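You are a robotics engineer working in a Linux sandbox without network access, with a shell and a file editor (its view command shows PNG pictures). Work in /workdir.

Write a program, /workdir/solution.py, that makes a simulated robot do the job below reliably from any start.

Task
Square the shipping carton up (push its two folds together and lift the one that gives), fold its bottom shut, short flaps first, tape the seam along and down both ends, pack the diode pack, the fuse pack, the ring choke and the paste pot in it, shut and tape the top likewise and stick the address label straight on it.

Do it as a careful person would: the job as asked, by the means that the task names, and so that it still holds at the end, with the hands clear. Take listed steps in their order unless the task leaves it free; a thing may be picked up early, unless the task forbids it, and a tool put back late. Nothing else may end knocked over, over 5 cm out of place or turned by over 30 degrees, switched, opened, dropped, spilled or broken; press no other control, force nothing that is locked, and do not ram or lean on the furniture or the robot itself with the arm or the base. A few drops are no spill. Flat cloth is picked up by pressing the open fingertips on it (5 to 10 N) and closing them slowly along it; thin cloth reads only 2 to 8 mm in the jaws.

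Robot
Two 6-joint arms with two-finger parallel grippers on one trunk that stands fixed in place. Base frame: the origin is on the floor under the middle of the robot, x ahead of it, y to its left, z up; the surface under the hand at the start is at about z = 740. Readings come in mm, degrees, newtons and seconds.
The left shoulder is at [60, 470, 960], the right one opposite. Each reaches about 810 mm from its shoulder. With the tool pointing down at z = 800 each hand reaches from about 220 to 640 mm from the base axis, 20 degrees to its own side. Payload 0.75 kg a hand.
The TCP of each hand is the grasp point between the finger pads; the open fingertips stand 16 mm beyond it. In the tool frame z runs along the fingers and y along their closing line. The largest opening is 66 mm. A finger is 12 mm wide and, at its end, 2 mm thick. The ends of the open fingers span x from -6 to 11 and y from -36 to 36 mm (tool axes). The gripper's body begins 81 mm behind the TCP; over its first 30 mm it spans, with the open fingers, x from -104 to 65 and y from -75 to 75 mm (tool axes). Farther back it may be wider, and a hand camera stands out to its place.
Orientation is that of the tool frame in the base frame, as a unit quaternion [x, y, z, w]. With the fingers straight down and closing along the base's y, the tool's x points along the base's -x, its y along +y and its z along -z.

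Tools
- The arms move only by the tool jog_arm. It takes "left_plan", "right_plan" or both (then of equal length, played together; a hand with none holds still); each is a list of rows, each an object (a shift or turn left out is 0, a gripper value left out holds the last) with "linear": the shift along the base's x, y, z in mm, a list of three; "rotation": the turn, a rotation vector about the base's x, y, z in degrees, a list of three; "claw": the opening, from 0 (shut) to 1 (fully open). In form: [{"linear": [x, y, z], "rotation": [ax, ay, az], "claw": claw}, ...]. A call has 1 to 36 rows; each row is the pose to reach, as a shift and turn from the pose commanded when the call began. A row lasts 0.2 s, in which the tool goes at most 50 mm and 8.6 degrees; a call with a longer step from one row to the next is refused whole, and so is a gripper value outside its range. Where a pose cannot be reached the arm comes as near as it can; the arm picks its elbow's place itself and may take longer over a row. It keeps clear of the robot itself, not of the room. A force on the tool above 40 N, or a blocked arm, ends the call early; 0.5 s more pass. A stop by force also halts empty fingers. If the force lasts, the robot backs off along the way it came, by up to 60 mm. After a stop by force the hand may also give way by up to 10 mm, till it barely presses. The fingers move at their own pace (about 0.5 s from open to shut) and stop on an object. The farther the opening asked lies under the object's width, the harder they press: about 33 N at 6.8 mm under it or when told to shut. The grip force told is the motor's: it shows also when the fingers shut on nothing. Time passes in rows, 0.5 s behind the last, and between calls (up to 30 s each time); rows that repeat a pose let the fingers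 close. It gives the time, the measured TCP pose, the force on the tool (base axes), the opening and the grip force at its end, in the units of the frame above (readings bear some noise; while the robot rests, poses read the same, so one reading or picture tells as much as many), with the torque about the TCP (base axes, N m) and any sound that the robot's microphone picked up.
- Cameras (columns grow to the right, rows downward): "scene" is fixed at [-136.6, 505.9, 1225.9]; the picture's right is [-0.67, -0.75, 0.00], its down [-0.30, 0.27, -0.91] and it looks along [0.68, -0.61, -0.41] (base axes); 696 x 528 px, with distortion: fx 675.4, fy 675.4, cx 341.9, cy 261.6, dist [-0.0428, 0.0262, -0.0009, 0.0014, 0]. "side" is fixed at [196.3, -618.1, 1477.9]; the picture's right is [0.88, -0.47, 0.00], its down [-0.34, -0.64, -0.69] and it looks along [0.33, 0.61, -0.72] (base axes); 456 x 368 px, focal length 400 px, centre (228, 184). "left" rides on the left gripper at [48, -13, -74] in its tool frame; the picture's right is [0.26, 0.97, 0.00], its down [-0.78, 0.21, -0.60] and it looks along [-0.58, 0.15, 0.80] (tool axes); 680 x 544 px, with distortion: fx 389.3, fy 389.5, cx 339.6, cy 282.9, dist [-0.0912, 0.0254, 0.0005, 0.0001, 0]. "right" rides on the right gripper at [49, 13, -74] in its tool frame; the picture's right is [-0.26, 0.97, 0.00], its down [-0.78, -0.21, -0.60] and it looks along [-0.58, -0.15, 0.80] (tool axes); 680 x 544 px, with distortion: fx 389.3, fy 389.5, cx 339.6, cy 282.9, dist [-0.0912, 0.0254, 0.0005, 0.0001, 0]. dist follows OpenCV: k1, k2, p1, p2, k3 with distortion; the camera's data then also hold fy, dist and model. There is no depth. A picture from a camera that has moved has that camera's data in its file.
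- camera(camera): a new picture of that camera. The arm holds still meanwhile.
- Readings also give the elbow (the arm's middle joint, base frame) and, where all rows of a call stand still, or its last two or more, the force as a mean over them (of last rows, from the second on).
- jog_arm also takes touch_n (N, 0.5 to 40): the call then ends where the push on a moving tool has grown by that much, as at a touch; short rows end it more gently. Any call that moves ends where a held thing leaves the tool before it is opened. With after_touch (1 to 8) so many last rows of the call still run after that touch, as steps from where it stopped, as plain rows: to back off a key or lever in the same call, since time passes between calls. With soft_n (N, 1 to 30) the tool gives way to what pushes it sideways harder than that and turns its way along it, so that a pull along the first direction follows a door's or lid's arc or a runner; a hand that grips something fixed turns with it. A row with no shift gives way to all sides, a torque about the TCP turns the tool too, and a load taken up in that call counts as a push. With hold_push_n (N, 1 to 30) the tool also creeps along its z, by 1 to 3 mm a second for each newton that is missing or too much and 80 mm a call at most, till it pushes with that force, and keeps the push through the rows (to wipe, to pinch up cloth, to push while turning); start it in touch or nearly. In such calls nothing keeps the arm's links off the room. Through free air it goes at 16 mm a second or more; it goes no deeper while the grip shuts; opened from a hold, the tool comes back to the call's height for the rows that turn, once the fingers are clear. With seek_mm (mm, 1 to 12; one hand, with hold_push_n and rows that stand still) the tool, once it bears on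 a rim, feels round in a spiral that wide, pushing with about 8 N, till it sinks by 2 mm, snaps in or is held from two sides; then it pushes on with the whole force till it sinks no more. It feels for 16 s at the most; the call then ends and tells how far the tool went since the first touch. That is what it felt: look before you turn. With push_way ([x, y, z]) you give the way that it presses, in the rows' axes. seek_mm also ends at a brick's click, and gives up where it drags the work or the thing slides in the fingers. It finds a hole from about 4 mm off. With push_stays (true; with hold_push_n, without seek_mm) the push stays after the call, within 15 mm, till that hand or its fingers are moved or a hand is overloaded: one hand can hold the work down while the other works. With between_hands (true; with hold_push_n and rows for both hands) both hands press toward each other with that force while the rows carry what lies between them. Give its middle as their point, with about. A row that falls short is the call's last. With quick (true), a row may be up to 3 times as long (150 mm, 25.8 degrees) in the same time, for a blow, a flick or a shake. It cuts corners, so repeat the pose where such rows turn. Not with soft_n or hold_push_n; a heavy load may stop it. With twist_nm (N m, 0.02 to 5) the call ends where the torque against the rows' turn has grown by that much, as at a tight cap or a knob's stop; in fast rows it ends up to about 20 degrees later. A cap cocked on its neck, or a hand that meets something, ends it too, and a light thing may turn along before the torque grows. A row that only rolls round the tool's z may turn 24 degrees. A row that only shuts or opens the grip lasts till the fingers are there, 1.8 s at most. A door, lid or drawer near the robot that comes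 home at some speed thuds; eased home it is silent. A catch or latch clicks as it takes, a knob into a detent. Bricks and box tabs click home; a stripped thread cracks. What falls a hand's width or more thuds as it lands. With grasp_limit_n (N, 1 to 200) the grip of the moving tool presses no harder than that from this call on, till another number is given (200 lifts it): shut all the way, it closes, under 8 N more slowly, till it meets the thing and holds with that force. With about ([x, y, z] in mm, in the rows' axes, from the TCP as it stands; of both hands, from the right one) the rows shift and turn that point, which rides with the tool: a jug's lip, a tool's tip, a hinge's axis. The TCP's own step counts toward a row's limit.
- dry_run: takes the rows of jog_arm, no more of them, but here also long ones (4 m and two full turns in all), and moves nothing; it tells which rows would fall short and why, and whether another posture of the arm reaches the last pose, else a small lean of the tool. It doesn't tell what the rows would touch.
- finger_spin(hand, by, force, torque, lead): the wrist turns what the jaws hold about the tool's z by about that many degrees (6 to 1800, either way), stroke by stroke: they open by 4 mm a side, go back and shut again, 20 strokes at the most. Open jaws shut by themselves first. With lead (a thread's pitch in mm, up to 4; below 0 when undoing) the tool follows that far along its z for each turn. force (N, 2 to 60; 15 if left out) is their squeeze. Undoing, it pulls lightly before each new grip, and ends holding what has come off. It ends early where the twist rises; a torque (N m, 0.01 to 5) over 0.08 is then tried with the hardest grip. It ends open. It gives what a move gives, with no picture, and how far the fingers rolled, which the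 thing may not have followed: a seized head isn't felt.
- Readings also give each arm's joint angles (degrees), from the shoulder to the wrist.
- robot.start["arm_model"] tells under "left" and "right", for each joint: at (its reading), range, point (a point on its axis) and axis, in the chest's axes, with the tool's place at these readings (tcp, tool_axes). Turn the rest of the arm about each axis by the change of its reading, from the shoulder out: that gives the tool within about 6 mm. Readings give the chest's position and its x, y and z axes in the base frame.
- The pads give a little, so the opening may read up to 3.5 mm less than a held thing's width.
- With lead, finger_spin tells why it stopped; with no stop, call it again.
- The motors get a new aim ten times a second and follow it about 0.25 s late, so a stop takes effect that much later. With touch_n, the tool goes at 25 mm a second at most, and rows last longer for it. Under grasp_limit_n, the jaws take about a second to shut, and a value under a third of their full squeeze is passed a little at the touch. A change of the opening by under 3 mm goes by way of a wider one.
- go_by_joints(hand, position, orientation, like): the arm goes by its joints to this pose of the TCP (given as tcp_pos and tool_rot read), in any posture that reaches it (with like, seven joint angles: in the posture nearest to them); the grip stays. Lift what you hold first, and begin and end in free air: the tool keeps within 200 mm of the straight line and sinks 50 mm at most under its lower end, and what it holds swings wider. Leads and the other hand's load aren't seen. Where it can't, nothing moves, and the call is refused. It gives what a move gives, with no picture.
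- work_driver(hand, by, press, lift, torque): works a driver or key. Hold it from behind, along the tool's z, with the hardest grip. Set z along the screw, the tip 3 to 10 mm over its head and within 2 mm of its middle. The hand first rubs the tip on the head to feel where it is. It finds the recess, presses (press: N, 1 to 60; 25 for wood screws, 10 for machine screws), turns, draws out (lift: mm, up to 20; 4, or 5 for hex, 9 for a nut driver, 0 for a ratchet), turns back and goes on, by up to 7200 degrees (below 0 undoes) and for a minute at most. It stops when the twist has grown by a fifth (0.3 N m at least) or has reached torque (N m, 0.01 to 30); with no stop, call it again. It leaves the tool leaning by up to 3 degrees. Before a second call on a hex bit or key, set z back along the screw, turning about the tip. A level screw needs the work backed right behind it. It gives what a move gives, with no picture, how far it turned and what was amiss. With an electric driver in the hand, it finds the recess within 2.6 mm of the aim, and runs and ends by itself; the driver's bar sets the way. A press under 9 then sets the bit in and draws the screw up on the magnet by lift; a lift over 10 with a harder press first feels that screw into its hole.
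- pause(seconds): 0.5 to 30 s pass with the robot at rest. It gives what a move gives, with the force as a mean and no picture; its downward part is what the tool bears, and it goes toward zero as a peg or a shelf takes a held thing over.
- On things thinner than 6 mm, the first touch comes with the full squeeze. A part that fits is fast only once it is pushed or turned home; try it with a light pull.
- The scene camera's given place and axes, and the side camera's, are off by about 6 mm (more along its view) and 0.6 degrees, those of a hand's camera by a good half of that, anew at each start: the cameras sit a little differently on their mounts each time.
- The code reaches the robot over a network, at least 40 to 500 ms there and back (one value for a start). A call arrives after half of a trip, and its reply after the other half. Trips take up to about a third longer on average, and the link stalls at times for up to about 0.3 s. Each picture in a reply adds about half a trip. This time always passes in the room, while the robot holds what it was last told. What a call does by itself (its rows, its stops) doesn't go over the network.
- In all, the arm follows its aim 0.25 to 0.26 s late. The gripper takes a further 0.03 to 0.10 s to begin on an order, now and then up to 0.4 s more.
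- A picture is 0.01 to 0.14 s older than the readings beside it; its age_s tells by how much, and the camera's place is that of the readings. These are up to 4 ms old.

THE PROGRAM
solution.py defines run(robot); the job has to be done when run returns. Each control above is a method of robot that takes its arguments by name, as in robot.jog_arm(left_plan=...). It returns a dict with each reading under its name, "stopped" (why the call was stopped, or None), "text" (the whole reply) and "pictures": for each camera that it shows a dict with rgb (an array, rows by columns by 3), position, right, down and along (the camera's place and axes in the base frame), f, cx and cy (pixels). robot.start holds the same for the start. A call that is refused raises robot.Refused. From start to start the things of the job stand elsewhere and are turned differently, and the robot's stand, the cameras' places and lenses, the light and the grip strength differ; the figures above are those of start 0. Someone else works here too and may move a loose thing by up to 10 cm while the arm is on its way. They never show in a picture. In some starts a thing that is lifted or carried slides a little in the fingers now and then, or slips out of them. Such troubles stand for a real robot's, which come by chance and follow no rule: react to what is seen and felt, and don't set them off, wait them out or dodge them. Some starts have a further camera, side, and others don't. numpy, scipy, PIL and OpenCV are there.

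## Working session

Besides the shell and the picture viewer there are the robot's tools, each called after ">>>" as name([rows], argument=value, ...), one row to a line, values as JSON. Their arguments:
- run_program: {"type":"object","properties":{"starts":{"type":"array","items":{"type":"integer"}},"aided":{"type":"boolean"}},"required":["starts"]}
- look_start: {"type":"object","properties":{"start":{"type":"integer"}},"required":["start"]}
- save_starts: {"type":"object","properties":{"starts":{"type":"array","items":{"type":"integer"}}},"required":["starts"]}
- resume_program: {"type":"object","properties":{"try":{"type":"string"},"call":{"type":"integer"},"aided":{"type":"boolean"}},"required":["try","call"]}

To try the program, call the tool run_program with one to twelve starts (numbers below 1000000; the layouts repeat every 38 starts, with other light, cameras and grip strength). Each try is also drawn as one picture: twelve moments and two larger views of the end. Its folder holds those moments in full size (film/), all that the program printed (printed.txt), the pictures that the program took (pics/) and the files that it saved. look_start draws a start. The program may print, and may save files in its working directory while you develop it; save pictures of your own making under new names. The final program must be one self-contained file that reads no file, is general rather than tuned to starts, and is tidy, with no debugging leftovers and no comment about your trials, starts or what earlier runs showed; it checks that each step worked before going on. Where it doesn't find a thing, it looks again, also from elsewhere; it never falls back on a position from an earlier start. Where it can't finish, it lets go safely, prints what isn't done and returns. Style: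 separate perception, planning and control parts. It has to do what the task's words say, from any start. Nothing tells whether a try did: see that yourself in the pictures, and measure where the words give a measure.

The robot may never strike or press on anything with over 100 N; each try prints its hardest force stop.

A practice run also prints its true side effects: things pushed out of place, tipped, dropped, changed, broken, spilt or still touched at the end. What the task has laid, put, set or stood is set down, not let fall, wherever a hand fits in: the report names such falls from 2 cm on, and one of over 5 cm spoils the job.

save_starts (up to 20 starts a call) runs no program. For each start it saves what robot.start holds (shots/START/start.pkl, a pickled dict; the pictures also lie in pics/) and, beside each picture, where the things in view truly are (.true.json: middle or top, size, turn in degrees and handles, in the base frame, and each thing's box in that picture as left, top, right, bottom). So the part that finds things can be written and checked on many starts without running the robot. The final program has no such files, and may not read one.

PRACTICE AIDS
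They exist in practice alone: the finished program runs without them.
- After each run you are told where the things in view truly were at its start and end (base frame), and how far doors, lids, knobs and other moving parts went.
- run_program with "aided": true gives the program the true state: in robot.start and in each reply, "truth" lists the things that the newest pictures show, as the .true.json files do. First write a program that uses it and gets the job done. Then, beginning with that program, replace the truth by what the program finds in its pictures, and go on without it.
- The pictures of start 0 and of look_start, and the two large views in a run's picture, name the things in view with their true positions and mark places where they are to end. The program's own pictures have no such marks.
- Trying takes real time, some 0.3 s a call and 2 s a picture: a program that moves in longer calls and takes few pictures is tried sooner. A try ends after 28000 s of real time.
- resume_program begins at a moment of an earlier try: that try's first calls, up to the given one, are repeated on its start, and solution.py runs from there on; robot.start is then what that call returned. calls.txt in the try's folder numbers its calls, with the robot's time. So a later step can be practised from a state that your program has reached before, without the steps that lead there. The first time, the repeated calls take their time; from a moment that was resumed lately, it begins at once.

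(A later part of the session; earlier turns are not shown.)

```bash
cd /workdir; cat src/steps.py; cat tools.py show.py; cat src/kin.py | head -60
```

```text
from rig2 import *
G0=pose(Rz(15),[619,-473,771])
def long_flaps(g,B):
    g.gapc=dict(left=0,right=46);g.w['carton']=carton_boxes(B,(73,73,0,0))
    def at(h,th,R,d=0,r=50):
        n=-B[:3,1]*SIGN[h];m=n*cs(th)+Z*sn(th)
        return tip(R,B[:3,3]+n*70+Z*45.5+(Z*cs(th)-n*sn(th))*r+m*(3.5+d),support(R,m))
    N=lambda h,t:-(-B[:3,1]*SIGN[h]*cs(t)+Z*sn(t));W=B[:3,1]
    sp=lambda z:B@tip(lean(-90,8,0),[0,-20-(z-30)*sn(8)*(z>50),z])
    g.goto('right',sp(130),claw=46/66,br=1);g.path(right=sp(47),step=12);g.settle('right')
    RL=lean(100,47,0);g.goto('left',at('left',0,RL,20),claw=0,br=1);g.settle('left');g.w['carton']=[]
    g.path(right=g.R.goal,claw=dict(right=53/66),hold=3);g.path(right=sp(37),step=3,push=dict(right=-Z*7));g.path(right=sp(22),step=3,claw=dict(right=48/66),push=dict(right=-Z*4));g.rep('flat','right')
    g.path(left=at('left',0,RL),step=6);t0=0
    for t1,f in((30,3),(60,4),(97.5,8)):
        g.path(left=[at('left',t,RL) for t in np.arange(t0+7.5,t1+1,7.5)],right=g.R.goal,push=dict(left=N('left',t1)*f,right=-Z*3+W*f*cs(t1)));t0=t1
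    g.path(left=g.L.goal,push=dict(left=-Z*14),hold=2);g.rep('first')
    g.path(right=g.R.goal,claw=dict(right=30/66),hold=2,push=dict(right=Z*0));g.rep('shutup');g.path(right=sp(140));g.rep('out')
    g.w['carton']=carton_boxes(B,(90,90,90,0));RR=lean(-90,35,0)
    g.goto('right',at('right',0,RR,20),claw=0);g.settle('right');g.w['carton']=[];g.rep('by');g.path(right=at('right',0,RR),step=6);t0=0;g.rep('touch')
    for t1,f in((15,2),(30,3),(60,4),(97.5,8)):
        g.path(right=[at('right',t,RR) for t in np.arange(t0+7.5,t1+1,7.5)],left=g.L.goal,push=dict(right=N('right',t1)*f,left=-Z*14-W*f*cs(t1)));g.rep(str(t1));t0=t1
    wait(g,10);R=dict(left=RL,right=RR)
    g.path(**{h:[at(h,t,R[h]) for t in np.arange(90,40,-7.5)] for h in HANDS},push={h:Z*0 for h in HANDS})
    g.path(**{h:sh(g.a[h].goal,-R[h][:,2]*70) for h in HANDS},step=15);g.rep('off')
def raise_gun(g,H):
    T=G0@H;g.gapc['right']=46
    g.goto('right',sh(T,-T[:3,2]*90),claw=.72,br=1);g.w['gun']=[];g.path(right=T,step=15);g.settle('right')
    g.path(right=T,claw=dict(right=0),hold=4);g.rep('shut','right');g.held['right']=gun_balls(H)
    n=np.array([8,0,-29.]);n0=app(G0,n);P=[]
    for s in np.linspace(0,1,13)[1:]:
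        R=Rz(15-85*s)@Ry(65*s);P.append(pose(R,n0+s*np.array([-130,10,0])-R@n)@H)
    g.path(right=P[:6],push=dict(right=Z*2));g.rep('half','right');g.path(right=P[6:],push=dict(right=Z*4));g.rep('raised','right')
    R=Rz(-90)@Ry(90);g.path(right=pose(R,n0+[-130,10,60]-R@n)@H,push=dict(right=Z*5));g.rep('hanging','right')
def move_box(g,B,B1,up):
    Bs=[lerp(B,B1,s) for s in np.linspace(0,1,5)];g.gapc['right']=30;g.w['carton']=carton_boxes(B,up)
    pin=lambda b,le,ro,d=0:b@pose(frame([-sn(le),0,-cs(le)],[0,ro,0]),[0,-71.7,100+d])
    p,br=best(g,'right',lambda le,ro:[pin(B,le,ro,50)]+[pin(b,le,ro) for b in Bs],prod((-20,0,20),(1,-1)),[carton_boxes(b,up) for b in [B]+Bs])
    g.goto('right',pin(B,*p,50),claw=.45,br=br);g.path(right=pin(B,*p),step=12);g.settle('right');g.path(right=pin(B,*p),claw=dict(right=0),hold=3)
    g.w['carton']=[];g.path(right=[pin(b,*p,1) for b in Bs],turn=4,step=15);g.path(right=g.R.goal,claw=dict(right=.4),hold=3);g.path(right=pin(Bs[-1],*p,60));g.rep('moved','right')
H=pose(frame([0,0,-1],[0,1,0]),[-190,32,-8])
class Tape:
    def __init__(t,g,dflt,H=H,az=180,top=49):
        t.g=g;t.H=H;g.watch=('red tape gun',);t.B=B=bframe(g,dflt);g.w['gun']=[];g.held['right']=gun_balls(H);g.gapc['right']=22
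        t.S=B@pose(Rz(az),[0,0,top]);g.w['carton']=carton_boxes(B,(90,90,90,90));t.X=t.S[:3,0];g.say(B[:3,3])
    def G(t,s,z,tau): return gun_at(t.S,s,z,tau)@t.H
    def P(t,R,u,z,w=0): return tip(R,app(t.B,[u,w,49+z]))
    def W(t,F,tau=3):
        A=gun_at(t.S,0,0,tau);p=t.G(0,0,tau)[:3,3]
        return np.r_[F+Z*7,np.cross(A[:3,3]-p,F)/1000+np.cross(app(A,[-110,45,0])-p,Z*5)/1000]
    def rep(t,tag):
        g=t.g
        if not g.r: return g.rep(str(tag))
        g.tr();u=g.truth.get('red tape gun');c=g.truth.get('c');A=inv(t.S)@g.R.T@inv(t.H);tau=np.degrees(np.arctan2(-A[0,0],-A[2,0]))
        g.say(tag,'hand',A[:3,3].round(),round(tau),'slip',u and (A[:3,:3].T@(app(inv(t.S),np.add(u['centre'],[2,4,2]))-A[:3,3])-[-142.6,47.5,0]).round(),'F',g.R.F.round(),'Mz',round(g.R.M@t.S[:3,1],2),g.R.gap,c and (c['centre'],c['yaw']),*[v['now'] for k,v in g.truth.items() if k in('c front bottom flap','c back bottom flap')])
def look(g,h,p,az,el,d,roll=0,tag=''):
    """camera at distance d from p, seen from azimuth az / elevation el"""
    v=np.array([cs(az)*cs(el),sn(az)*cs(el),sn(el)]);c=[]
    for ro in([roll] if roll is not None else range(-180,180,20)):
        T=pose(frame(-v,-Z if el<85 else [cs(az),sn(az),0])@Rz(ro),np.asarray(p)+v*d)@inv(g.a[h].cam);c.append((rate(g,h,[T],skip=()),T))
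    (sc,br,why),T=max(c,key=lambda x:x[0][0])
    if sc<0: return g.say('look fails',az,el,d,sc,why)
    g.goto(h,T,br=br,hold=2);return g.pic(h,tag)
import numpy as np, cv2, pickle, json, glob
from PIL import Image
def mont(ims, cols, path, scale=1.0):
    ims=[np.array(Image.open(i).convert('RGB')) if isinstance(i,str) else i for i in ims]
    ims=[cv2.resize(i,None,fx=scale,fy=scale,interpolation=cv2.INTER_AREA if scale<1 else cv2.INTER_CUBIC) if scale!=1 else i for i in ims]
    h=max(i.shape[0] for i in ims); w=max(i.shape[1] for i in ims)
    rows=(len(ims)+cols-1)//cols
    o=np.zeros((rows*h,cols*w,3),np.uint8)
    for k,i in enumerate(ims):
        r,c=divmod(k,cols); o[r*h:r*h+i.shape[0],c*w:c*w+i.shape[1]]=i
    Image.fromarray(o).save(path)
def crop(p,box,s):
    i=np.array(Image.open(p).convert('RGB')) if isinstance(p,str) else p
    return cv2.resize(i[box[1]:box[3],box[0]:box[2]],None,fx=s,fy=s,interpolation=cv2.INTER_CUBIC)
def pics(run,cam=None):
    L=pickle.load(open(glob.glob(f'/workdir/runs/{run:03d}_*/log.pkl')[0],'rb'))
    return [e for e in L if e['kind']=='pic' and (cam is None or e['cam']==cam)]
import sys,os
from tools import *
d=sorted(glob.glob('/workdir/runs/*'))[-1] if len(sys.argv)<2 or sys.argv[1]=='-' else glob.glob(f'/workdir/runs/{int(sys.argv[1]):03d}_*')[0]
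print(d);print(open(d+'/out.txt').read())
L=[e for e in pickle.load(open(d+'/log.pkl','rb')) if e['kind']=='pic']
sc=float(sys.argv[2]) if len(sys.argv)>2 else .7
ims=[]
for e in L:
    i=cv2.resize(e['pic']['rgb'],(int(696*sc),int(544*sc)),interpolation=cv2.INTER_AREA);cv2.putText(i,f"{e['n']} {e['tag']}",(4,16),0,.55,(255,255,0),2);ims.append(i)
if ims: mont(ims,max(1,int(2000/(696*sc))),'/workdir/tmp/a.png')
else: mont([np.zeros((8,8,3),np.uint8)],1,'/workdir/tmp/a.png')
import numpy as np, cv2, pickle, os, time
from scipy.spatial.transform import Rotation as Rot
np.set_printoptions(precision=1,suppress=True,linewidth=170)
def unit(v):
    v=np.asarray(v,float); return v/np.linalg.norm(v)
def rv(v): return Rot.from_rotvec(np.radians(v)).as_matrix()
def rotvec(R): return np.degrees(Rot.from_matrix(R).as_rotvec())
def frame(z,y):
    z=unit(z); y=unit(np.asarray(y,float)-np.dot(y,z)*z); return np.column_stack([np.cross(y,z),y,z])
def framex(z,x):
    z=unit(z); x=unit(np.asarray(x,float)-np.dot(x,z)*z); return np.column_stack([x,np.cross(z,x),z])
def pose(R,p):
    T=np.eye(4);T[:3,:3]=R;T[:3,3]=p;return T
def inv(T): return pose(T[:3,:3].T,-T[:3,:3].T@T[:3,3])
def app(T,p): return np.asarray(p,float)@T[:3,:3].T+T[:3,3]
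def Ry(a):
    c,s=np.cos(np.radians(a)),np.sin(np.radians(a)); return np.array([[c,0,s],[0,1,0],[-s,0,c]])
def Rz(a):
    c,s=np.cos(np.radians(a)),np.sin(np.radians(a)); return np.array([[c,-s,0],[s,c,0],[0,0,1]])
def Rx(a):
    c,s=np.cos(np.radians(a)),np.sin(np.radians(a)); return np.array([[1,0,0],[0,c,-s],[0,s,c]])
SIGN={'left':-1,'right':1}
SH={'left':np.array([60,470,960.]),'right':np.array([60,-470,960.])}
LO=np.array([-175,-104,2,-175,-105,-175.]);HI=np.array([175,70,178,175,126,175.])
UP=np.array([59.55,0,300.]);FORE=300.;TOOL=199.75
def chain(h,q):
    s=SIGN[h]; R1=Rz(s*q[0]);R2=R1@Ry(q[1]);E=SH[h]+R2@UP;R3=R2@Ry(q[2]);W=E+R3[:,2]*FORE
    R4=R3@Rz(s*q[3]);R5=R4@Ry(q[4]);R6=R5@Rz(s*q[5])
    pts=np.array([SH[h],SH[h],E,W,W,W]);ax=np.array([s*R1[:,2],R1[:,1],R2[:,1],s*R3[:,2],R4[:,1],s*R5[:,2]])
    return pose(R6,W+R6[:,2]*TOOL),pts,ax
def fk(h,q): return chain(h,q)[0]
def jac(h,q):
    T,P,A=chain(h,q); return np.vstack([np.cross(A,T[:3,3]-P).T/1000,A.T])
def ik_all(h,T):
    s=SIGN[h];W=T[:3,3]-T[:3,2]*TOOL-SH[h];a=np.degrees(np.arctan2(W[1],W[0]));r=np.hypot(W[0],W[1]);d=np.hypot(r,W[2])
    L=np.linalg.norm(UP);b=np.degrees(np.arctan2(UP[0],UP[2]))
    c=(d*d-L*L-FORE**2)/(2*L*FORE)
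    if abs(c)>1: return []
    e=np.arccos(c);q2=np.degrees(np.arctan2(r,W[2])-np.arctan2(FORE*np.sin(e),L+FORE*c))-b;q3=np.degrees(e)+b
    M=(Rz(a)@Ry(q2+q3)).T@T[:3,:3];out=[]
    for g in(1,-1):
        q5=g*np.degrees(np.arccos(np.clip(M[2,2],-1,1)));q4=np.degrees(np.arctan2(g*M[1,2],g*M[0,2]));q6=np.degrees(np.arctan2(g*M[2,1],-g*M[2,0]))
        out.append(np.array([s*a,q2,q3,s*q4,q5,s*q6]))
    return out
def margin(q): return min((q-LO).min(),(HI-q).min())
def ik(h,T,near):
    c=[q for q in ik_all(h,T) if margin(q)>0]
    return min(c,key=lambda q:np.abs(q-near).sum()) if c else None
def cam_pose(p): return pose(np.column_stack([p['right'],p['down'],p['along']]),p['position'])
```

View /workdir/start0/pics/000_scene.png

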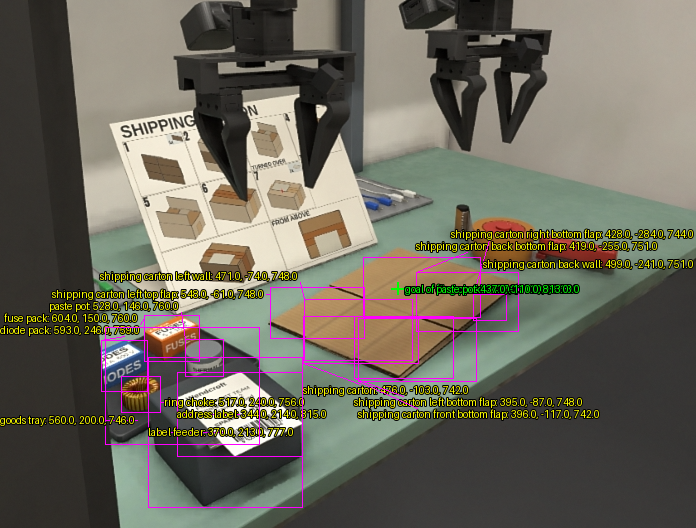

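```bash
cd /workdir; for r in 012 014 022 023 025 027; do echo "#### $r"; cat runs/${r}_*/solution.py; done
```

```text
#### 012
import sys; sys.path.insert(0,'/workdir/src')
from rig1 import *
def cframe(g):
    t=g.truth['c'];return pose(Rz(t['yaw']),[t['centre'][0]+2,t['centre'][1]+4,742])
def job(g):
    g.tr();C=cframe(g);u,w,z=C[:3,:3].T
    P=lambda a,b,c:app(C,[a,b,c])
    RL=framex(u*sn(24)-z*cs(24),-u); RR=framex(-u*sn(19)-z*cs(19),-u)
    oL=(-2,0,16);oR=(8,0,16);zl,zr=-.3,-1.1
    def where():
        K=cframe(g);a=app(inv(K)@g.L.T,oL);b=app(inv(K)@g.R.T,oR);g.say('tips',a-[0,0,zl],b-[0,0,zr])
    for hl,hr in((3.5,7),(4.5,8.5),(5.5,5.5)):
        C=cframe(g);u,w,z=C[:3,:3].T
        g.path(left=tip(RL,P(-112,0,zl+hl+8),oL),right=tip(RR,P(250,0,zr+hr+8),oR),step=14)
        g.path(left=tip(RL,P(-110,0,zl+hl),oL),right=tip(RR,P(248,0,zr+hr),oR),step=4);g.settle('left','right',tol=.7,n=3)
        g.path(left=tip(RL,P(-102,0,zl+hl),oL),right=tip(RR,P(234,0,zr+hr-2),oR),step=4)
        g.tr();where()
        for d in(25,48):
            g.path(left=tip(RL,P(-102+d*.45,-d*.3,zl+hl),oL),right=tip(RR,P(240-d,-d*.15,zr+hr-2),oR),step=8,hold=2);g.rep(f'in{d}');where()
        if hr==7: g.pic('left');g.pic('right')
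        g.path(left=tip(RL,P(-102+d*.45,-d*.3,zl+hl),oL),right=tip(RR,P(240-d,-d*.15,zr+hr+15),oR),step=4,hold=2);g.rep(f'lift');where()
        g.path(left=tip(RL,P(-110,0,zl+hl),oL),right=tip(RR,P(250,0,zr+hr),oR),step=14);g.tr()
run=session(job,(11,22))
#### 014
import sys; sys.path.insert(0,'/workdir/src')
from rig1 import *
def job(g):
    C=cframe(g);u,w,z=C[:3,:3].T
    P=lambda a,b,c:app(C,[a,b,c])
    RL=g.L.goal[:3,:3];RR=g.R.goal[:3,:3]
    oL=(-2,0,16);oR=(8,0,16)
    def where():
        K=cframe(g);a=app(inv(K)@g.L.T,oL);b=app(inv(K)@g.R.T,oR);g.say('tips',a,b)
    for th,d in((15,44),(25,42),(35,38),(45,30),(55,20),(60,15)):
        g.path(left=tip(RL,P(-102+d*.3,0,3),oL),right=tip(RR,P(98+140*cs(th)-d,-d*.2,2+140*sn(th)),oR),step=8,hold=1);g.rep(f'th{th}','right');where()
    g.pic('scene');g.pic('side');g.rep('')
    g.path(right=tip(RR,P(200+140*cs(th),0,2+140*sn(th)),oR),step=12,hold=1);g.rep(f'free','right')
    g.path(right=g.R.goal,hold=10);g.rep('later','right')
    g.path(left=tip(RL,P(-130,0,150),oL),hold=20);g.rep('later','right')
    g.pic('scene');g.pic('side');g.pic('left');g.pic('right')
run=session(job,(12,43))
#### 022
import sys; sys.path.insert(0,'/workdir/src')
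from rig1 import *
def job(g):
    C=cframe(g);u,w,z=C[:3,:3].T
    P=lambda a,b,c:app(C,[a,b,c])
    RL=Rz(-25)@framex(w*sn(54)-z*cs(54),-z);RR=g.R.goal[:3,:3]
    oL=(8,0,16);oR=(8,0,16)
    def arc(th,r=135,o=3.5): return tip(RR,P(100+r*cs(th)+o*sn(th),-15,3.5+r*sn(th)-o*cs(th)),oR)
    g.jmove(left=tip(RL,P(25,-150,100),oL),right=sh(arc(21,165),[0,0,60]))
    g.path(left=[tip(RL,P(25,-135,12),oL),tip(RL,P(40,-106,9),oL)],right=[arc(10,165),arc(10,150)]);g.settle('left');g.rep('in')
    g.path(left=tip(RL,P(38,-108,-6),oL),step=6);g.rep('pin')
    g.path(right=[arc(a,133,max(3.5,20-(a-20)/3)) for a in range(25,91,5)],step=12);g.rep('90','right')
    for top in(100,112,122,130):
        g.path(right=[arc(a) for a in np.linspace(90,top,6)],step=10,hold=1);g.rep(f'top{top}','right')
        if top==130: g.pic('scene')
        g.path(right=[arc(a,135,3.5) for a in np.linspace(top,top-45,6)],step=12,hold=1);g.rep('free','right')
    g.pic('scene');g.pic('left')
run=session(job,(14,58))
#### 023
import sys; sys.path.insert(0,'/workdir/src')
from rig1 import *
def job(g):
    C=cframe(g);u,w,z=C[:3,:3].T
    P=lambda a,b,c:app(C,[a,b,c])
    RR=g.R.goal[:3,:3];oR=(8,0,16)
    def arc(th,r=133,o=3.5): return tip(RR,P(100+r*cs(th)+o*sn(th),-15,3.5+r*sn(th)-o*cs(th)),oR)
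    g.path(right=[arc(a) for a in np.linspace(85,50,6)],step=12,hold=1);g.rep('free','right')
    for top in(136,143,150):
        g.path(right=[arc(a) for a in np.linspace(70,top,12)],step=10,hold=1);g.rep(f'top{top}','right')
        if top==150: g.pic('scene')
        g.path(right=[arc(a) for a in np.linspace(top,60,12)],step=12,hold=1);g.rep('free','right')
        g.path(right=g.R.goal,hold=25);g.rep('later','right')
    g.pic('scene');g.pic('left')
run=session(job,(22,71))
#### 025
import sys; sys.path.insert(0,'/workdir/src')
from rig2 import *
def job(g):
    C=cframe(g);u,w,z=C[:3,:3].T
    B=C@pose(np.eye(3),[0,0,73.5])     # box centre
    cb=lambda B:carton_boxes(B@pose(Rx(90),[0,0,0]))
    g.w['carton']=cb(B)
    def hand(h,B,d,az,lean):
        s=SIGN[h];a=np.array([0,-sn(az),cs(az)]);n=np.array([s,0,0.])
        T=B@tip(framex(-a*cs(lean)-n*sn(lean),-n),[s*(103.5+d),0,5],(8,0,16))
        if h=='left': T=tip(Rz(-90)@framex(-a*cs(lean)-n*sn(lean),-n),app(T,(8,0,16)),(8,0,16))
        return T
    g.path(left=[sh(g.L.goal,-w*40+z*15),sh(g.L.goal,-w*45+z*70)],right=sh(g.R.goal,z*70))
    Bs=[]
    for a in np.arange(0,91,7.5):
        h=73.5*cs(a)+115*sn(a)+8;s=a/90
        Bs.append(pose(Rz(-83-7*s)@Rx(-a),[B[0,3]*(1-s)+420*s,B[1,3]*(1-s)-90*s,742+h]))
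    g.gapc=dict(left=0,right=56);par={}
    for h in HANDS:
        c=sorted([(rate(g,h,[hand(h,b,d,az,le) for b,d in [(B,25)]+[(b,0) for b in Bs]],cw=[cb(b) for b in [B]+Bs]),az,le) for az in(-30,-15,0,15,30,45,60) for le in(35,40,45,55,65,75)],key=lambda x:-x[0][0])
        g.say(h,c[:5]);par[h]=c[0]
    hands=lambda B,d:{h:hand(h,B,d,*par[h][1:]) for h in HANDS}
    for h,T in hands(B,25).items(): g.goto(h,T,claw=.85*(h=='right'),br=par[h][0][1])
    g.settle('left','right');g.rep('over');g.pic('scene')
    g.path(**hands(B,-2),step=8);g.rep('touch');g.path(**hands(B,-14),step=8);g.rep('squeeze')
    P=[hands(b,-14) for b in Bs];g.w['carton']=[]
    g.path(**{h:[p[h] for p in P[:7]] for h in HANDS},step=12);g.rep('45');g.pic('scene')
    g.path(**{h:[p[h] for p in P[7:]] for h in HANDS},step=12);g.rep('90')
    B=pose(Rz(-90)@Rx(-90),[420,-90,742+113]);g.w['carton']=cb(B);g.path(**hands(B,-14),step=4);g.rep('down')
    g.path(**hands(B,30),step=8);g.rep('free');g.pic('scene');g.pic('side')
run=session(job,(23,82))
#### 027
import sys; sys.path.insert(0,'/workdir/src')
from rig2 import *
def job(g):
    B=bframe(g,(424,-93,-90));g.w['carton']=carton_boxes(B);g.gapc=dict(left=0,right=0)
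    def at(h,th,R,d=0,r=50):
        s=SIGN[h];n=B[:3,0]*s;m=n*cs(th)+Z*sn(th)
        return tip(R,B[:3,3]+n*100+Z*42+(Z*cs(th)-n*sn(th))*r+m*(3.5+d),support(R,m))
    ths=[0,30,60,90,115,135];cw=[carton_boxes(B,(t,t,0,0)) for t in ths];R={}
    for h in HANDS:
        s=SIGN[h];p,br=best(g,h,lambda az,le,ro:[at(h,t,lean(-90*s+az,le,ro)) for t in ths],prod((-30,0,30),(22,28),range(-180,180,30)),cw)
        R[h]=lean(-90*s+p[0],*p[1:]);g.goto(h,at(h,0,R[h],20),claw=0,br=br)
    g.settle(*HANDS);g.rep('by');g.w['carton']=[];t0=0
    g.path(**{h:at(h,0,R[h]) for h in HANDS},step=6)
    N=lambda h,t:-(B[:3,0]*SIGN[h]*cs(t)+Z*sn(t))
    for t1,f in((30,2),(60,3),(90,4),(120,4),(135,4),(150,4)):
        g.path(**{h:[at(h,t,R[h]) for t in np.arange(t0+7.5,t1+1,7.5)] for h in HANDS},push={h:N(h,t1)*f for h in HANDS});g.rep(str(t1));t0=t1
    g.pic('scene')
    for t in(0,10,30):
        if t:
            g.path(**{h:[at(h,t,R[h]) for t in np.arange(82.5,151,7.5)] for h in HANDS},push={h:N(h,t1)*f for h in HANDS});g.rep('in');wait(g,t);g.rep('held')
        g.path(**{h:[at(h,t,R[h]) for t in np.arange(142.5,60,-7.5)] for h in HANDS},push={h:Z*0 for h in HANDS});g.rep('off')
    g.path(**{h:sh(g.a[h].goal,-R[h][:,2]*70) for h in HANDS},step=8);g.rep('off');wait(g,10);g.rep('later');g.pic('side')
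run=session(job,(25,95))
```

```bash
cd /workdir; for r in 035 042 043 044 047 049; do echo "#### $r"; cat runs/${r}_*/solution.py; done; cat runs/042_*/out.txt runs/043_*/out.txt runs/044_*/out.txt | cut -c1-200
```

```text
#### 035
import sys; sys.path.insert(0,'/workdir/src')
from steps import *
def job(g):
    g.watch=('c','red tape gun');B=bframe(g,(413,-100,-5));g.w['gun']=[];g.w['carton']=carton_boxes(B,(88,88,53,45));g.held['right']=gun_balls(H);g.gapc['right']=22
    S=B@pose(Rz(180),[0,0,49]);g.say(B[:3,3])
    G=lambda s,z,t:gun_at(S,s,z,t)@H
    RL=lean(135,38,0);P=lambda u,z,w=0:tip(RL,app(B,[u,w,49+z]))
    g.goto('left',P(-45,70),claw=1);g.settle('left');g.w['carton']=[]
    g.path(left=P(-45,1),step=6,push=dict(left=-Z*22),hold=2);g.rep('pressed');g.w['carton']=carton_boxes(B,(90,90,90,90))
    g.goto('right',sh(G(-135,-50,6),[0,-130,0]),br=None);g.path(right=G(-130,-50,6));g.settle('right');g.rep('ready');g.pic('side')
    X=S[:3,0];Wr=lambda F,t=3:np.r_[F+Z*5,np.cross((gun_at(S,0,0,t)[:3,3]-G(0,0,t)[:3,3])/1000,F)]
    g.path(right=G(-116,-50,6),step=4);g.rep('touch')
    g.path(right=G(-116,-50,6),push=dict(right=Wr(X*4),left=-Z*22-X*3),hold=2);g.rep('4N');g.pic('side')
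    g.path(right=G(-116,-25,6),step=5);g.rep('up')
    g.path(right=G(-116,0,6),step=5);g.rep('up');g.pic('side')
    g.path(right=[G(-103.5-12.5*cs(a),12.5*sn(a),6) for a in (30,60,90)],push=dict(right=Wr(-Z*6+X*3)));g.rep('edge');g.pic('scene')
    g.path(right=G(-70,12.5,6),step=6);g.rep('top')
    g.path(right=G(-30,12.5,0),step=6);g.rep('top');g.pic('scene');g.pic('side')
run=session(job,(34,185))
#### 042
import sys; sys.path.insert(0,'/workdir/src')
from steps import *
def job(g):
    t=Tape(g,(411,-116,-4));G=t.G;t.rep('')
    g.path(right=G(-125,-32,5),push=dict(right=t.W(t.X*0)),hold=2);t.rep('free')
    for f in np.arange(1,8.1,.7):
        g.path(right=G(-116,-32,5),push=dict(right=t.W(t.X*f)),hold=3);t.rep(round(f,1))
        if g.r and 'heard' in g.last['text']: break
    for z in(-20,-8,4): g.path(right=G(-116,z,5),step=3);t.rep(z)
    g.path(right=G(-112,24,5),push=dict(right=t.W(t.X*0)),step=3);t.rep('above');g.pic('scene')
    g.path(right=G(-92,22,5),step=3);t.rep('over');g.pic('scene')
    g.path(right=G(-92,13,5),push=dict(right=t.W(-Z*8)),step=3,hold=1);t.rep('down')
    g.pic('scene');g.path(right=G(-5,13,0),step=5);t.rep('top');g.pic('scene')
    R1=lean(90,45,0)
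    g.path(left=g.L.goal,push=dict(left=Z*0),hold=1);g.path(left=sh(g.L.goal,[-10,10,50]))
    g.goto('left',t.P(R1,-10,30,62),claw=0);g.path(left=t.P(R1,-10,1,50),push=dict(left=-Z*15),step=6);t.rep('side')
    g.path(right=G(50,13,35),step=5,turn=3,push=dict(right=t.W(-Z*6,35)));t.rep('top')
    g.path(right=G(103,13,70),step=5,turn=3,push=dict(right=t.W(-Z*5,70)));t.rep('top');g.pic('scene')
    g.path(right=[G(114,10,70),G(118,0,70)],step=3,push=dict(right=t.W(-t.X*2,70)));t.rep('edge');g.pic('scene')
    for z in(-8,-20,-32,-44):
        g.path(right=G(116,z,70),step=3,push=dict(right=t.W(-t.X*5,70)));t.rep(z)
    g.pic('scene')
    for a in(55,42,32,22):
        g.path(right=G(116,-44,a),turn=3,push=dict(right=t.W(-t.X*4,a)));t.rep(f'tau{a}');g.pic('scene')
run=session(job,(37,195))
#### 043
import sys; sys.path.insert(0,'/workdir/src')
from steps import *
def job(g):
    t=Tape(g,(411,-124,-4));G=t.G;t.rep('')
    g.path(right=[G(115,15,68),G(128,8,66),G(128,-14,64)],step=4,push=dict(right=t.W(t.X*0,64)));t.rep('out');g.pic('scene')
    for f in(0,2,4,6):
        g.path(right=G(116,-14,64),step=3,hold=1,push=dict(right=t.W(-t.X*f,64)));t.rep(f)
    for z in(-24,-34,-44):
        g.path(right=G(116,z,64),step=3);t.rep(z)
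    g.pic('scene')
    for a in(55,46,38,30,22):
        g.path(right=G(116,-44,a),turn=3,push=dict(right=t.W(-t.X*2,a)));t.rep(f'tau{a}');g.pic('scene')
        if g.r and 'snap' in g.last['text']: break
    g.path(right=G(150,-30,a),push=dict(right=t.W(t.X*0,a)));g.path(right=G(170,60,10));t.rep('away');g.pic('scene')
run=session(job,(42,224))
#### 044
import sys; sys.path.insert(0,'/workdir/src')
from steps import *
def capacity(g,t,fs):
    G=t.G;g.path(right=G(100,45,65),push=dict(right=t.W(Z*0,65)));g.path(right=G(80,14,65),step=5)
    for f in fs:
        g.path(right=G(80,13,65),hold=2,push=dict(right=t.W(-Z*f,65)));t.rep(f)
        if g.r and g.R.gap>25: break
    g.path(right=G(100,45,65),push=dict(right=t.W(Z*0,65)),step=8);g.path(right=G(170,60,0));t.rep('off')
def job(g):
    t=Tape(g,(413,-120,-3));t.rep('')
    capacity(g,t,(4,6,8,9,10,11))
    n=np.array([8,0,-29.]);G1=pose(Rz(-45),[368,-450,771]);n0=app(G1,n)
    def way(H): return [pose(R,n0+min(s*4,1)*np.array([50,0,0])+s*np.array([20,20,0])+Z*dz-R@n)@H for s,dz,R in[(s,0,Rz(-45-40*s)@Ry(65*s)) for s in np.linspace(0,1,13)]+[(1,60,Rz(-90)@Ry(90))]]
    P=way(H);g.path(right=P[-1],push=dict(right=Z*5));g.path(right=P[-2],step=8);g.path(right=P[-3:5:-1],push=dict(right=Z*4));t.rep('half');g.path(right=P[5::-1],push=dict(right=Z*0));t.rep('down');g.pic('scene')
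    g.held['right']=np.zeros((0,4));g.path(right=P[0],claw=dict(right=.55),hold=3);H2=sh(H,[0,0,-22]);P=way(H2);g.path(right=P[0],step=6);g.settle('right');g.pic('right')
    g.path(right=P[0],claw=dict(right=0),hold=4);g.rep('shut','right');g.pic('right');t.H=H2;g.held['right']=gun_balls(H2)
    g.path(right=P[1:7],push=dict(right=Z*2));g.path(right=P[7:-1],push=dict(right=Z*4));g.path(right=P[-1],push=dict(right=Z*5));g.pic('scene')
    g.path(right=t.G(170,60,0));t.rep('back');capacity(g,t,(4,6,8,10,12,14,16));g.pic('scene')
run=session(job,(43,247))
#### 047
import sys; sys.path.insert(0,'/workdir/src')
from steps import *
def job(g):
    B=bframe(g,(413,-120,-3));g.w['carton']=carton_boxes(B,(90,90,90,90));g.w['gun']=[box(pose(Rz(-45),[368,-450,771]),(-296,-14,-29),(14,114,30))];g.gapc=dict(left=30,right=0)
    g.watch=('address label',);g.w['feeder']=[box(pose(Rz(-93),[372,217,742]),(-60,-60,0),(60,59,75))]
    L=pose(Rz(-2),[284,221,816]);t=50
    pin=lambda L,t,ro,d=0:L@tip(frame([cs(t),0,-sn(t)],[ro*sn(t),0,ro*cs(t)]),[15-d*cs(t),0,d*sn(t)])
    (ro,),br=best(g,'left',lambda ro:[pin(L,t,ro,40),pin(L,t,ro)]+[pin(lerp(sh(L,Z*100),B@pose(Rz(0),[-57,20,55]),s),t,ro) for s in np.linspace(0,1,8)],[(1,),(-1,)])
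    g.goto('left',pin(L,t,ro,40),claw=.4,br=br);g.path(left=pin(L,t,ro),step=6);g.settle('left');g.pic('left','at')
    g.path(left=g.L.goal,claw=dict(left=0),hold=4);g.rep('shut','left');g.pic('left','shut');g.pic('scene')
    g.path(left=sh(g.L.goal,[-5,0,20]),step=4);g.rep('up','left');g.pic('left','up');g.pic('scene')
    g.path(left=sh(g.L.goal,[0,0,60]),step=8);g.rep('up','left');g.pic('left','up2');g.pic('scene')
    g.path(left=sh(g.L.goal,[0,0,100]),step=12);g.rep('up','left');g.pic('scene')
run=session(job,(46,265))
#### 049
import sys; sys.path.insert(0,'/workdir/src')
from steps import *
def job(g):
    B=bframe(g,(413,-120,-3));g.w['carton']=carton_boxes(B,(90,90,90,90));g.w['gun']=[box(pose(Rz(-45),[368,-450,771]),(-296,-14,-29),(14,114,30))];g.gapc=dict(left=0,right=0)
    g.watch=('address label',);S=sh(B,Z*49)@pose(Rz(-72),[0,0,0]);ro=1
    pin=lambda u,z,t:S@tip(frame([cs(t),0,-sn(t)],[ro*sn(t),0,ro*cs(t)]),[u,0,z])
    L=pose(Rz(-2),[284,221,816]);t=50;g.w['feeder']=[box(pose(Rz(-93),[372,217,742]),(-60,-60,0),(60,59,75))]
    pk=lambda d:L@tip(frame([cs(t),0,-sn(t)],[ro*sn(t),0,ro*cs(t)]),[15-d*cs(t),0,3+d*sn(t)])
    g.goto('left',pk(40),claw=.4,br=1);g.path(left=pk(0),step=6);g.settle('left');g.path(left=g.L.goal,claw=dict(left=0),hold=4);g.rep('shut','left')
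    g.path(left=[sh(g.L.goal,[-5,0,20]),sh(g.L.goal,[0,0,80]),sh(g.L.goal,[0,0,200])],step=10)
    RR=lean(-130,30,180);P=lambda u,z,w=0:tip(RR,app(S,[u,w,z]))
    g.goto('right',P(70,60,-70),claw=0)
    g.goto('left',pin(-40,110,40),br=1);g.rep('over','left');g.pic('scene');g.pic('right')
    for u,z,t in((-12,76,40),(-22,58,38),(-34,35,36),(-41,15,35),(-42,7,35)):
        g.path(left=pin(u,z,t),step=5,hold=2);g.rep(f'{u} {z}','left')
        if z in(58,35,7): g.pic('right')
    g.path(right=[P(40,30),P(40,1)],step=10);g.path(right=P(40,0),push=dict(right=-Z*8),hold=3);g.rep('press');g.pic('right')
    g.path(left=g.L.goal,claw=dict(left=.15),hold=4);g.rep('open');g.pic('right')
    g.path(left=pin(-75,14,35),step=4,hold=2);g.rep('back');g.pic('right');g.path(left=pin(-110,70,35));g.pic('scene')
    g.path(right=P(-52,0),step=6);g.rep('wiped');g.path(right=P(-52,80),push=dict(right=Z*0));g.rep('off');g.pic('scene');g.pic('right')
run=session(job,(46,265))
195 [ 411.  -116.5  858. ]
195  hand [-118.    7.  -57.] 8 slip [6. 3. 6.] F [17.  4. -8.] Mz 0.4 21.7 ([404.0, -192.0, 856.0], -4.0) 90.3 90.3
196 free hand [-129.    2.  -32.] 5 slip [6. 3. 7.] F [-14.  -4.  -3.] Mz -0.15 21.7 ([404.0, -192.0, 856.0], -4.0) 90.3 90.3
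197 1.0 hand [-119.    3.  -40.] 5 slip [6. 3. 6.] F [14.  5. -9.] Mz 0.07 21.7 ([404.0, -192.0, 856.0], -4.0) 90.3 90.3
198 1.7 hand [-119.    3.  -40.] 5 slip [6. 3. 6.] F [17.  4. -8.] Mz 0.2 21.7 ([404.0, -192.0, 856.0], -4.0) 90.3 90.3
199 2.4 hand [-119.    2.  -38.] 5 slip [6. 2. 6.] F [16.  5. -8.] Mz 0.43 21.7 ([404.0, -192.0, 856.0], -4.0) 90.3 90.3
200 3.1 hand [-118.    3.  -38.] 5 slip [6. 3. 6.] F [14.  3. -8.] Mz 0.47 21.7 ([404.0, -192.0, 856.0], -4.0) 90.3 90.3
201 3.8 hand [-118.    2.  -38.] 5 slip [7. 3. 6.] F [ 17.   4. -10.] Mz 0.52 21.7 ([404.0, -192.0, 856.0], -4.0) 90.3 90.3
202 4.5 hand [-116.    3.  -37.] 4 slip [6. 4. 6.] F [10.  1. -8.] Mz 0.66 21.7 ([404.0, -192.0, 856.0], -4.0) 90.3 90.3
203 5.2 hand [-116.    3.  -37.] 4 slip [6. 3. 6.] F [14.  3. -8.] Mz 0.77 21.7 ([404.0, -192.0, 856.0], -4.0) 90.3 90.3
204 !! ['heard: rip']
204 5.9 hand [-113.    3.  -37.] 4 slip [6. 4. 6.] F [ 9.  1. -8.] Mz 0.8 21.8 ([404.0, -192.0, 856.0], -4.0) 90.3 90.3
205 !! ['heard: rip']
205 -20 hand [-113.    1.  -28.] 3 slip [6. 5. 6.] F [  6.  -0. -12.] Mz 0.72 21.8 ([404.0, -192.0, 856.0], -4.0) 90.3 90.3
206 !! ['heard: rip']
206 -8 hand [-113.    1.  -15.] 4 slip [6. 5. 6.] F [  8.   1. -11.] Mz 0.76 21.8 ([404.0, -192.0, 856.0], -4.0) 90.3 90.3
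207 4 hand [-113.    0.   -2.] 3 slip [6. 5. 6.] F [  8.   0. -11.] Mz 0.73 21.8 ([404.0, -192.0, 856.0], -4.0) 90.3 90.3
208 above hand [-111.   -1.   18.] 5 slip [7. 4. 6.] F [ 4.  0. -9.] Mz -0.16 21.6 ([404.0, -192.0, 856.0], -4.0) 90.3 90.3
210 over hand [-95.   1.  17.] 5 slip [7. 3. 5.] F [15.  5. -6.] Mz -0.09 21.6 ([404.0, -192.0, 856.0], -4.0) 90.3 90.3
212 !! ['heard: rip']
212 down hand [-97.  -3.  16.] 6 slip [7. 3. 6.] F [ 6.  3. 10.] Mz -0.13 21.6 ([404.0, -192.0, 856.0], -4.0) 90.3 90.3
214 !! ['heard: rip, rip, rip']
214 top hand [-15.   3.  16.] 2 slip [7. 3. 5.] F [10.  2.  3.] Mz -0.09 21.6 ([404.0, -192.0, 856.0], -4.0) 90.3 90.3
219 joints left [ 0.1 -0.   0.2  1.3 -0.4 -1. ] 1.8 t: 514.5
221 side hand [-12.   2.  15.] 2 slip [7. 3. 6.] F [6. 2. 3.] Mz -0.23 21.6 ([404.0, -194.0, 856.0], -4.0) 90.2 90.3
222 !! ['heard: rip, rip, rip']
222 top hand [47.  3. 14.] 36 slip [6. 4. 4.] F [ 8.  4. -2.] Mz 0.32 21.6 ([404.0, -195.0, 856.0], -4.0) 90.3 90.3
223 !! ['heard: rip, rip, rip']
223 top hand [102.   4.   8.] 70 slip [7. 4. 1.] F [1. 2. 6.] Mz 0.45 21.6 ([404.0, -195.0, 856.0], -4.0) 90.3 90.3
225 edge hand [114.   2.   3.] 72 slip [7. 3. 2.] F [-1.  1.  4.] Mz -0.26 21.6 ([404.0, -195.0, 856.0], -4.0) 90.3 90.3
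227 -8 hand [113.  -1.   4.] 74 slip [7. 4. 2.] F [-7.  2.  5.] Mz -0.29 21.6 ([405.0, -195.0, 856.0], -4.0) 90.3 90.3
228 -20 hand [109.  -3.   3.] 77 slip [8. 4. 3.] F [-6.  1.  7.] Mz 0.2 21.6 ([410.0, -193.0, 856.0], -3.0) 90.3 90.3
229 -32 hand [109.  -5.  -0.] 79 slip [7. 4. 3.] F [-7.  1.  7.] Mz 0.54 21.6 ([411.0, -193.0, 856.0], -3.0) 90.3 90.3
230 -44 hand [112.  -6. -10.] 80 slip [5. 7. 3.] F [-5.  2.  9.] Mz 0.78 22.2 ([412.0, -193.0, 856.0], -3.0) 90.3 90.3
232 tau55 hand [109. -12.  -7.] 65 slip [4. 8. 5.] F [-9.  1. -0.] Mz 0.37 22.2 ([418.0, -192.0, 856.0], -1.0) 90.3 90.3
234 tau42 hand [110. -20.  -4.] 51 slip [3. 8. 8.] F [-14.  -1.   9.] Mz 0.2 22.4 ([418.0, -192.0, 856.0], -1.0) 90.3 90.3
236 !! ['heard: snap']
236 tau32 hand [ 97.  -3. -24.] 38 slip [ 4.  3. 11.] F [-3.  0.  1.] Mz -0.36 21.8 ([423.0, -192.0, 856.0], 1.0) 90.3 90.3
238 tau22 hand [101. -13. -23.] 29 slip [ 1.  3. 14.] F [-10.  -0.  11.] Mz -0.15 21.7 ([423.0, -192.0, 856.0], 1.0) 90.3 90.3
224 [ 411.  -119.5  858. ]
224  hand [102.   2.   8.] 70 slip [7. 4. 1.] F [1. 2. 6.] Mz 0.45 21.6 ([404.0, -195.0, 856.0], -4.0) 90.3 90.3
225 out hand [127.   4. -18.] 64 slip [8. 3. 1.] F [-2.  1.  2.] Mz -0.39 21.7 ([404.0, -195.0, 856.0], -4.0) 90.3 90.3
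227 0 hand [118.   0. -16.] 64 slip [8. 3. 1.] F [-4. -5. -0.] Mz -0.5 21.7 ([404.0, -195.0, 856.0], -4.0) 90.3 90.3
228 2 hand [116.   1. -17.] 64 slip [8. 3. 2.] F [-3. -3. -1.] Mz -0.66 21.7 ([404.0, -195.0, 856.0], -4.0) 90.3 90.3
229 4 hand [115.   0. -16.] 65 slip [8. 2. 3.] F [-7. -4.  1.] Mz -0.81 21.7 ([405.0, -195.0, 856.0], -4.0) 90.3 90.3
230 !! ['heard: rip']
230 6 hand [112.   2. -15.] 65 slip [8. 1. 3.] F [-4. -0. -2.] Mz -0.85 21.9 ([406.0, -195.0, 856.0], -4.0) 90.3 90.3
231 -24 hand [111.   4. -25.] 65 slip [ 8. -0.  3.] F [-4.  1.  4.] Mz -0.82 22.1 ([407.0, -195.0, 856.0], -3.0) 90.3 90.3
232 !! ['heard: rip']
232 -34 hand [110.   4. -34.] 66 slip [ 8. -0.  4.] F [-6.  3.  3.] Mz -0.86 22.1 ([407.0, -195.0, 856.0], -3.0) 90.3 90.3
233 -44 hand [110.   4. -43.] 66 slip [8. 0. 4.] F [-5.  3.  3.] Mz -0.87 22.1 ([407.0, -195.0, 856.0], -3.0) 90.3 90.3
235 tau55 hand [108.   4. -42.] 57 slip [ 8. -0.  4.] F [ -1.   1. -15.] Mz -0.43 22.1 ([407.0, -195.0, 856.0], -3.0) 90.3 90.3
237 tau46 hand [106.   4. -40.] 48 slip [ 7. -1.  4.] F [ -1.   2. -14.] Mz -0.38 22.1 ([407.0, -195.0, 856.0], -3.0) 90.3 90.3
239 tau38 hand [107.   3. -42.] 40 slip [ 8. -1.  4.] F [ -0.   1. -13.] Mz -0.43 22.1 ([407.0, -195.0, 856.0], -3.0) 90.3 90.3
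241 tau30 hand [110.   1. -45.] 32 slip [ 7. -1.  5.] F [-8. -4. -0.] Mz -0.4 22.1 ([407.0, -195.0, 856.0], -3.0) 90.3 90.3
243 tau22 hand [116.  -3. -44.] 24 slip [ 7. -1.  5.] F [-10.  -3.   2.] Mz -0.45 22.1 ([407.0, -195.0, 856.0], -3.0) 90.3 90.3
246 !! ['heard: snap']
246 away hand [166.  -0.  58.] 11 slip [ 8. -0.  2.] F [  1.   1. -10.] Mz -0.21 21.7 ([407.0, -195.0, 856.0], -3.0) 90.3 90.2
247 [ 412.8 -119.4  858. ]
247  hand [168.  -3.  58.] 11 slip [7. 1. 2.] F [  1.   1. -10.] Mz -0.21 21.7 ([407.0, -195.0, 856.0], -3.0) 90.3 90.2
250 !! ['heard: rip']
250 4 hand [78.  2. 13.] 67 slip [8. 3. 1.] F [ 2.  4. -3.] Mz 0.45 21.7 ([407.0, -196.0, 856.0], -3.0) 90.3 90.2
251 6 hand [78.  2. 12.] 66 slip [7. 3. 2.] F [0. 1. 5.] Mz 0.7 21.7 ([407.0, -196.0, 856.0], -3.0) 90.3 90.2
252 8 hand [79.  3.  9.] 65 slip [8. 5. 2.] F [0. 1. 1.] Mz 0.76 21.7 ([407.0, -196.0, 856.0], -3.0) 90.3 90.2
253 9 hand [80.  3.  7.] 65 slip [6. 5. 2.] F [-0. -0.  4.] Mz 0.91 21.8 ([407.0, -196.0, 856.0], -3.0) 90.3 90.2
254 10 hand [82.  4.  4.] 64 slip [6. 6. 1.] F [-0.  0.  4.] Mz 1.04 21.9 ([407.0, -196.0, 856.0], -3.0) 90.3 90.2
255 11 hand [83.  3.  3.] 63 slip [6. 6. 2.] F [ 1. -1.  4.] Mz 1.03 22.0 ([407.0, -196.0, 856.0], -3.0) 90.3 90.2
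257 !! ['heard: snap']
257 off hand [162.   2.  56.] 2 slip [8. 2. 2.] F [-7. -4. -6.] Mz -0.15 21.5 ([407.0, -196.0, 856.0], -3.0) 90.3 90.2
260 half hand [ -44.  332. -138.] 37 slip [10. -3.  4.] F [11.  2. -6.] Mz -0.32 21.5 ([407.0, -196.0, 856.0], -3.0) 90.3 90.2
261 down hand [  26.  337. -138.] 90 slip [ 8. -2.  3.] F [4. 1. 5.] Mz -0.0 21.5 ([407.0, -196.0, 856.0], -3.0) 90.2 90.2
268 settle 3 [array([1.9, 0.1])]
270 shut | r e[ 0 -1 -2] F[-1 -2  4] gap16 bbf=90.2 btf=-1.0 fbf=90.2 ftf=2.0 lbf=89.9 lw=87.2 rbf=89.9 red tape gun[305.0, -330.0, 769.0]y-47.0t0
276 back hand [174.  -0.  56.] -1 slip [9. 2. 5.] F [ 2.  0. -9.] Mz -0.03 15.8 ([407.0, -196.0, 856.0], -3.0) 90.2 90.1
279 4 hand [77. -1. 15.] 66 slip [10.  3.  4.] F [-1.  0.  5.] Mz 0.41 15.9 ([407.0, -196.0, 856.0], -3.0) 90.2 90.1
280 6 hand [78. -1. 13.] 66 slip [11.  4.  4.] F [1. 2. 1.] Mz 0.82 15.9 ([407.0, -196.0, 856.0], -3.0) 90.2 90.1
281 8 hand [78. -1. 13.] 66 slip [10.  4.  4.] F [0. 2. 7.] Mz 1.05 15.9 ([407.0, -196.0, 856.0], -3.0) 90.2 90.1
282 10 hand [79. -1. 11.] 65 slip [10.  5.  4.] F [ 0. -1.  7.] Mz 1.31 16.0 ([407.0, -196.0, 856.0], -3.0) 90.2 90.1
283 12 hand [82. -1.  8.] 64 slip [10.  6.  4.] F [ 0. -0.  4.] Mz 1.44 16.8 ([407.0, -196.0, 856.0], -3.0) 90.2 90.1
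284 14 hand [86. -1.  3.] 63 slip [9. 8. 4.] F [0. 3. 6.] Mz 1.52 17.7 ([407.0, -196.0, 856.0], -3.0) 90.2 90.1
285 16 hand [89. -1. -1.] 61 slip [9. 9. 4.] F [-1.  2.  8.] Mz 1.52 18.4 ([407.0, -196.0, 856.0], -3.0) 90.2 90.1
287 off hand [164.   0.  58.] 2 slip [10.  3.  4.] F [-7. -5. -4.] Mz -0.19 15.8 ([407.0, -196.0, 856.0], -3.0) 90.2 90.1
```

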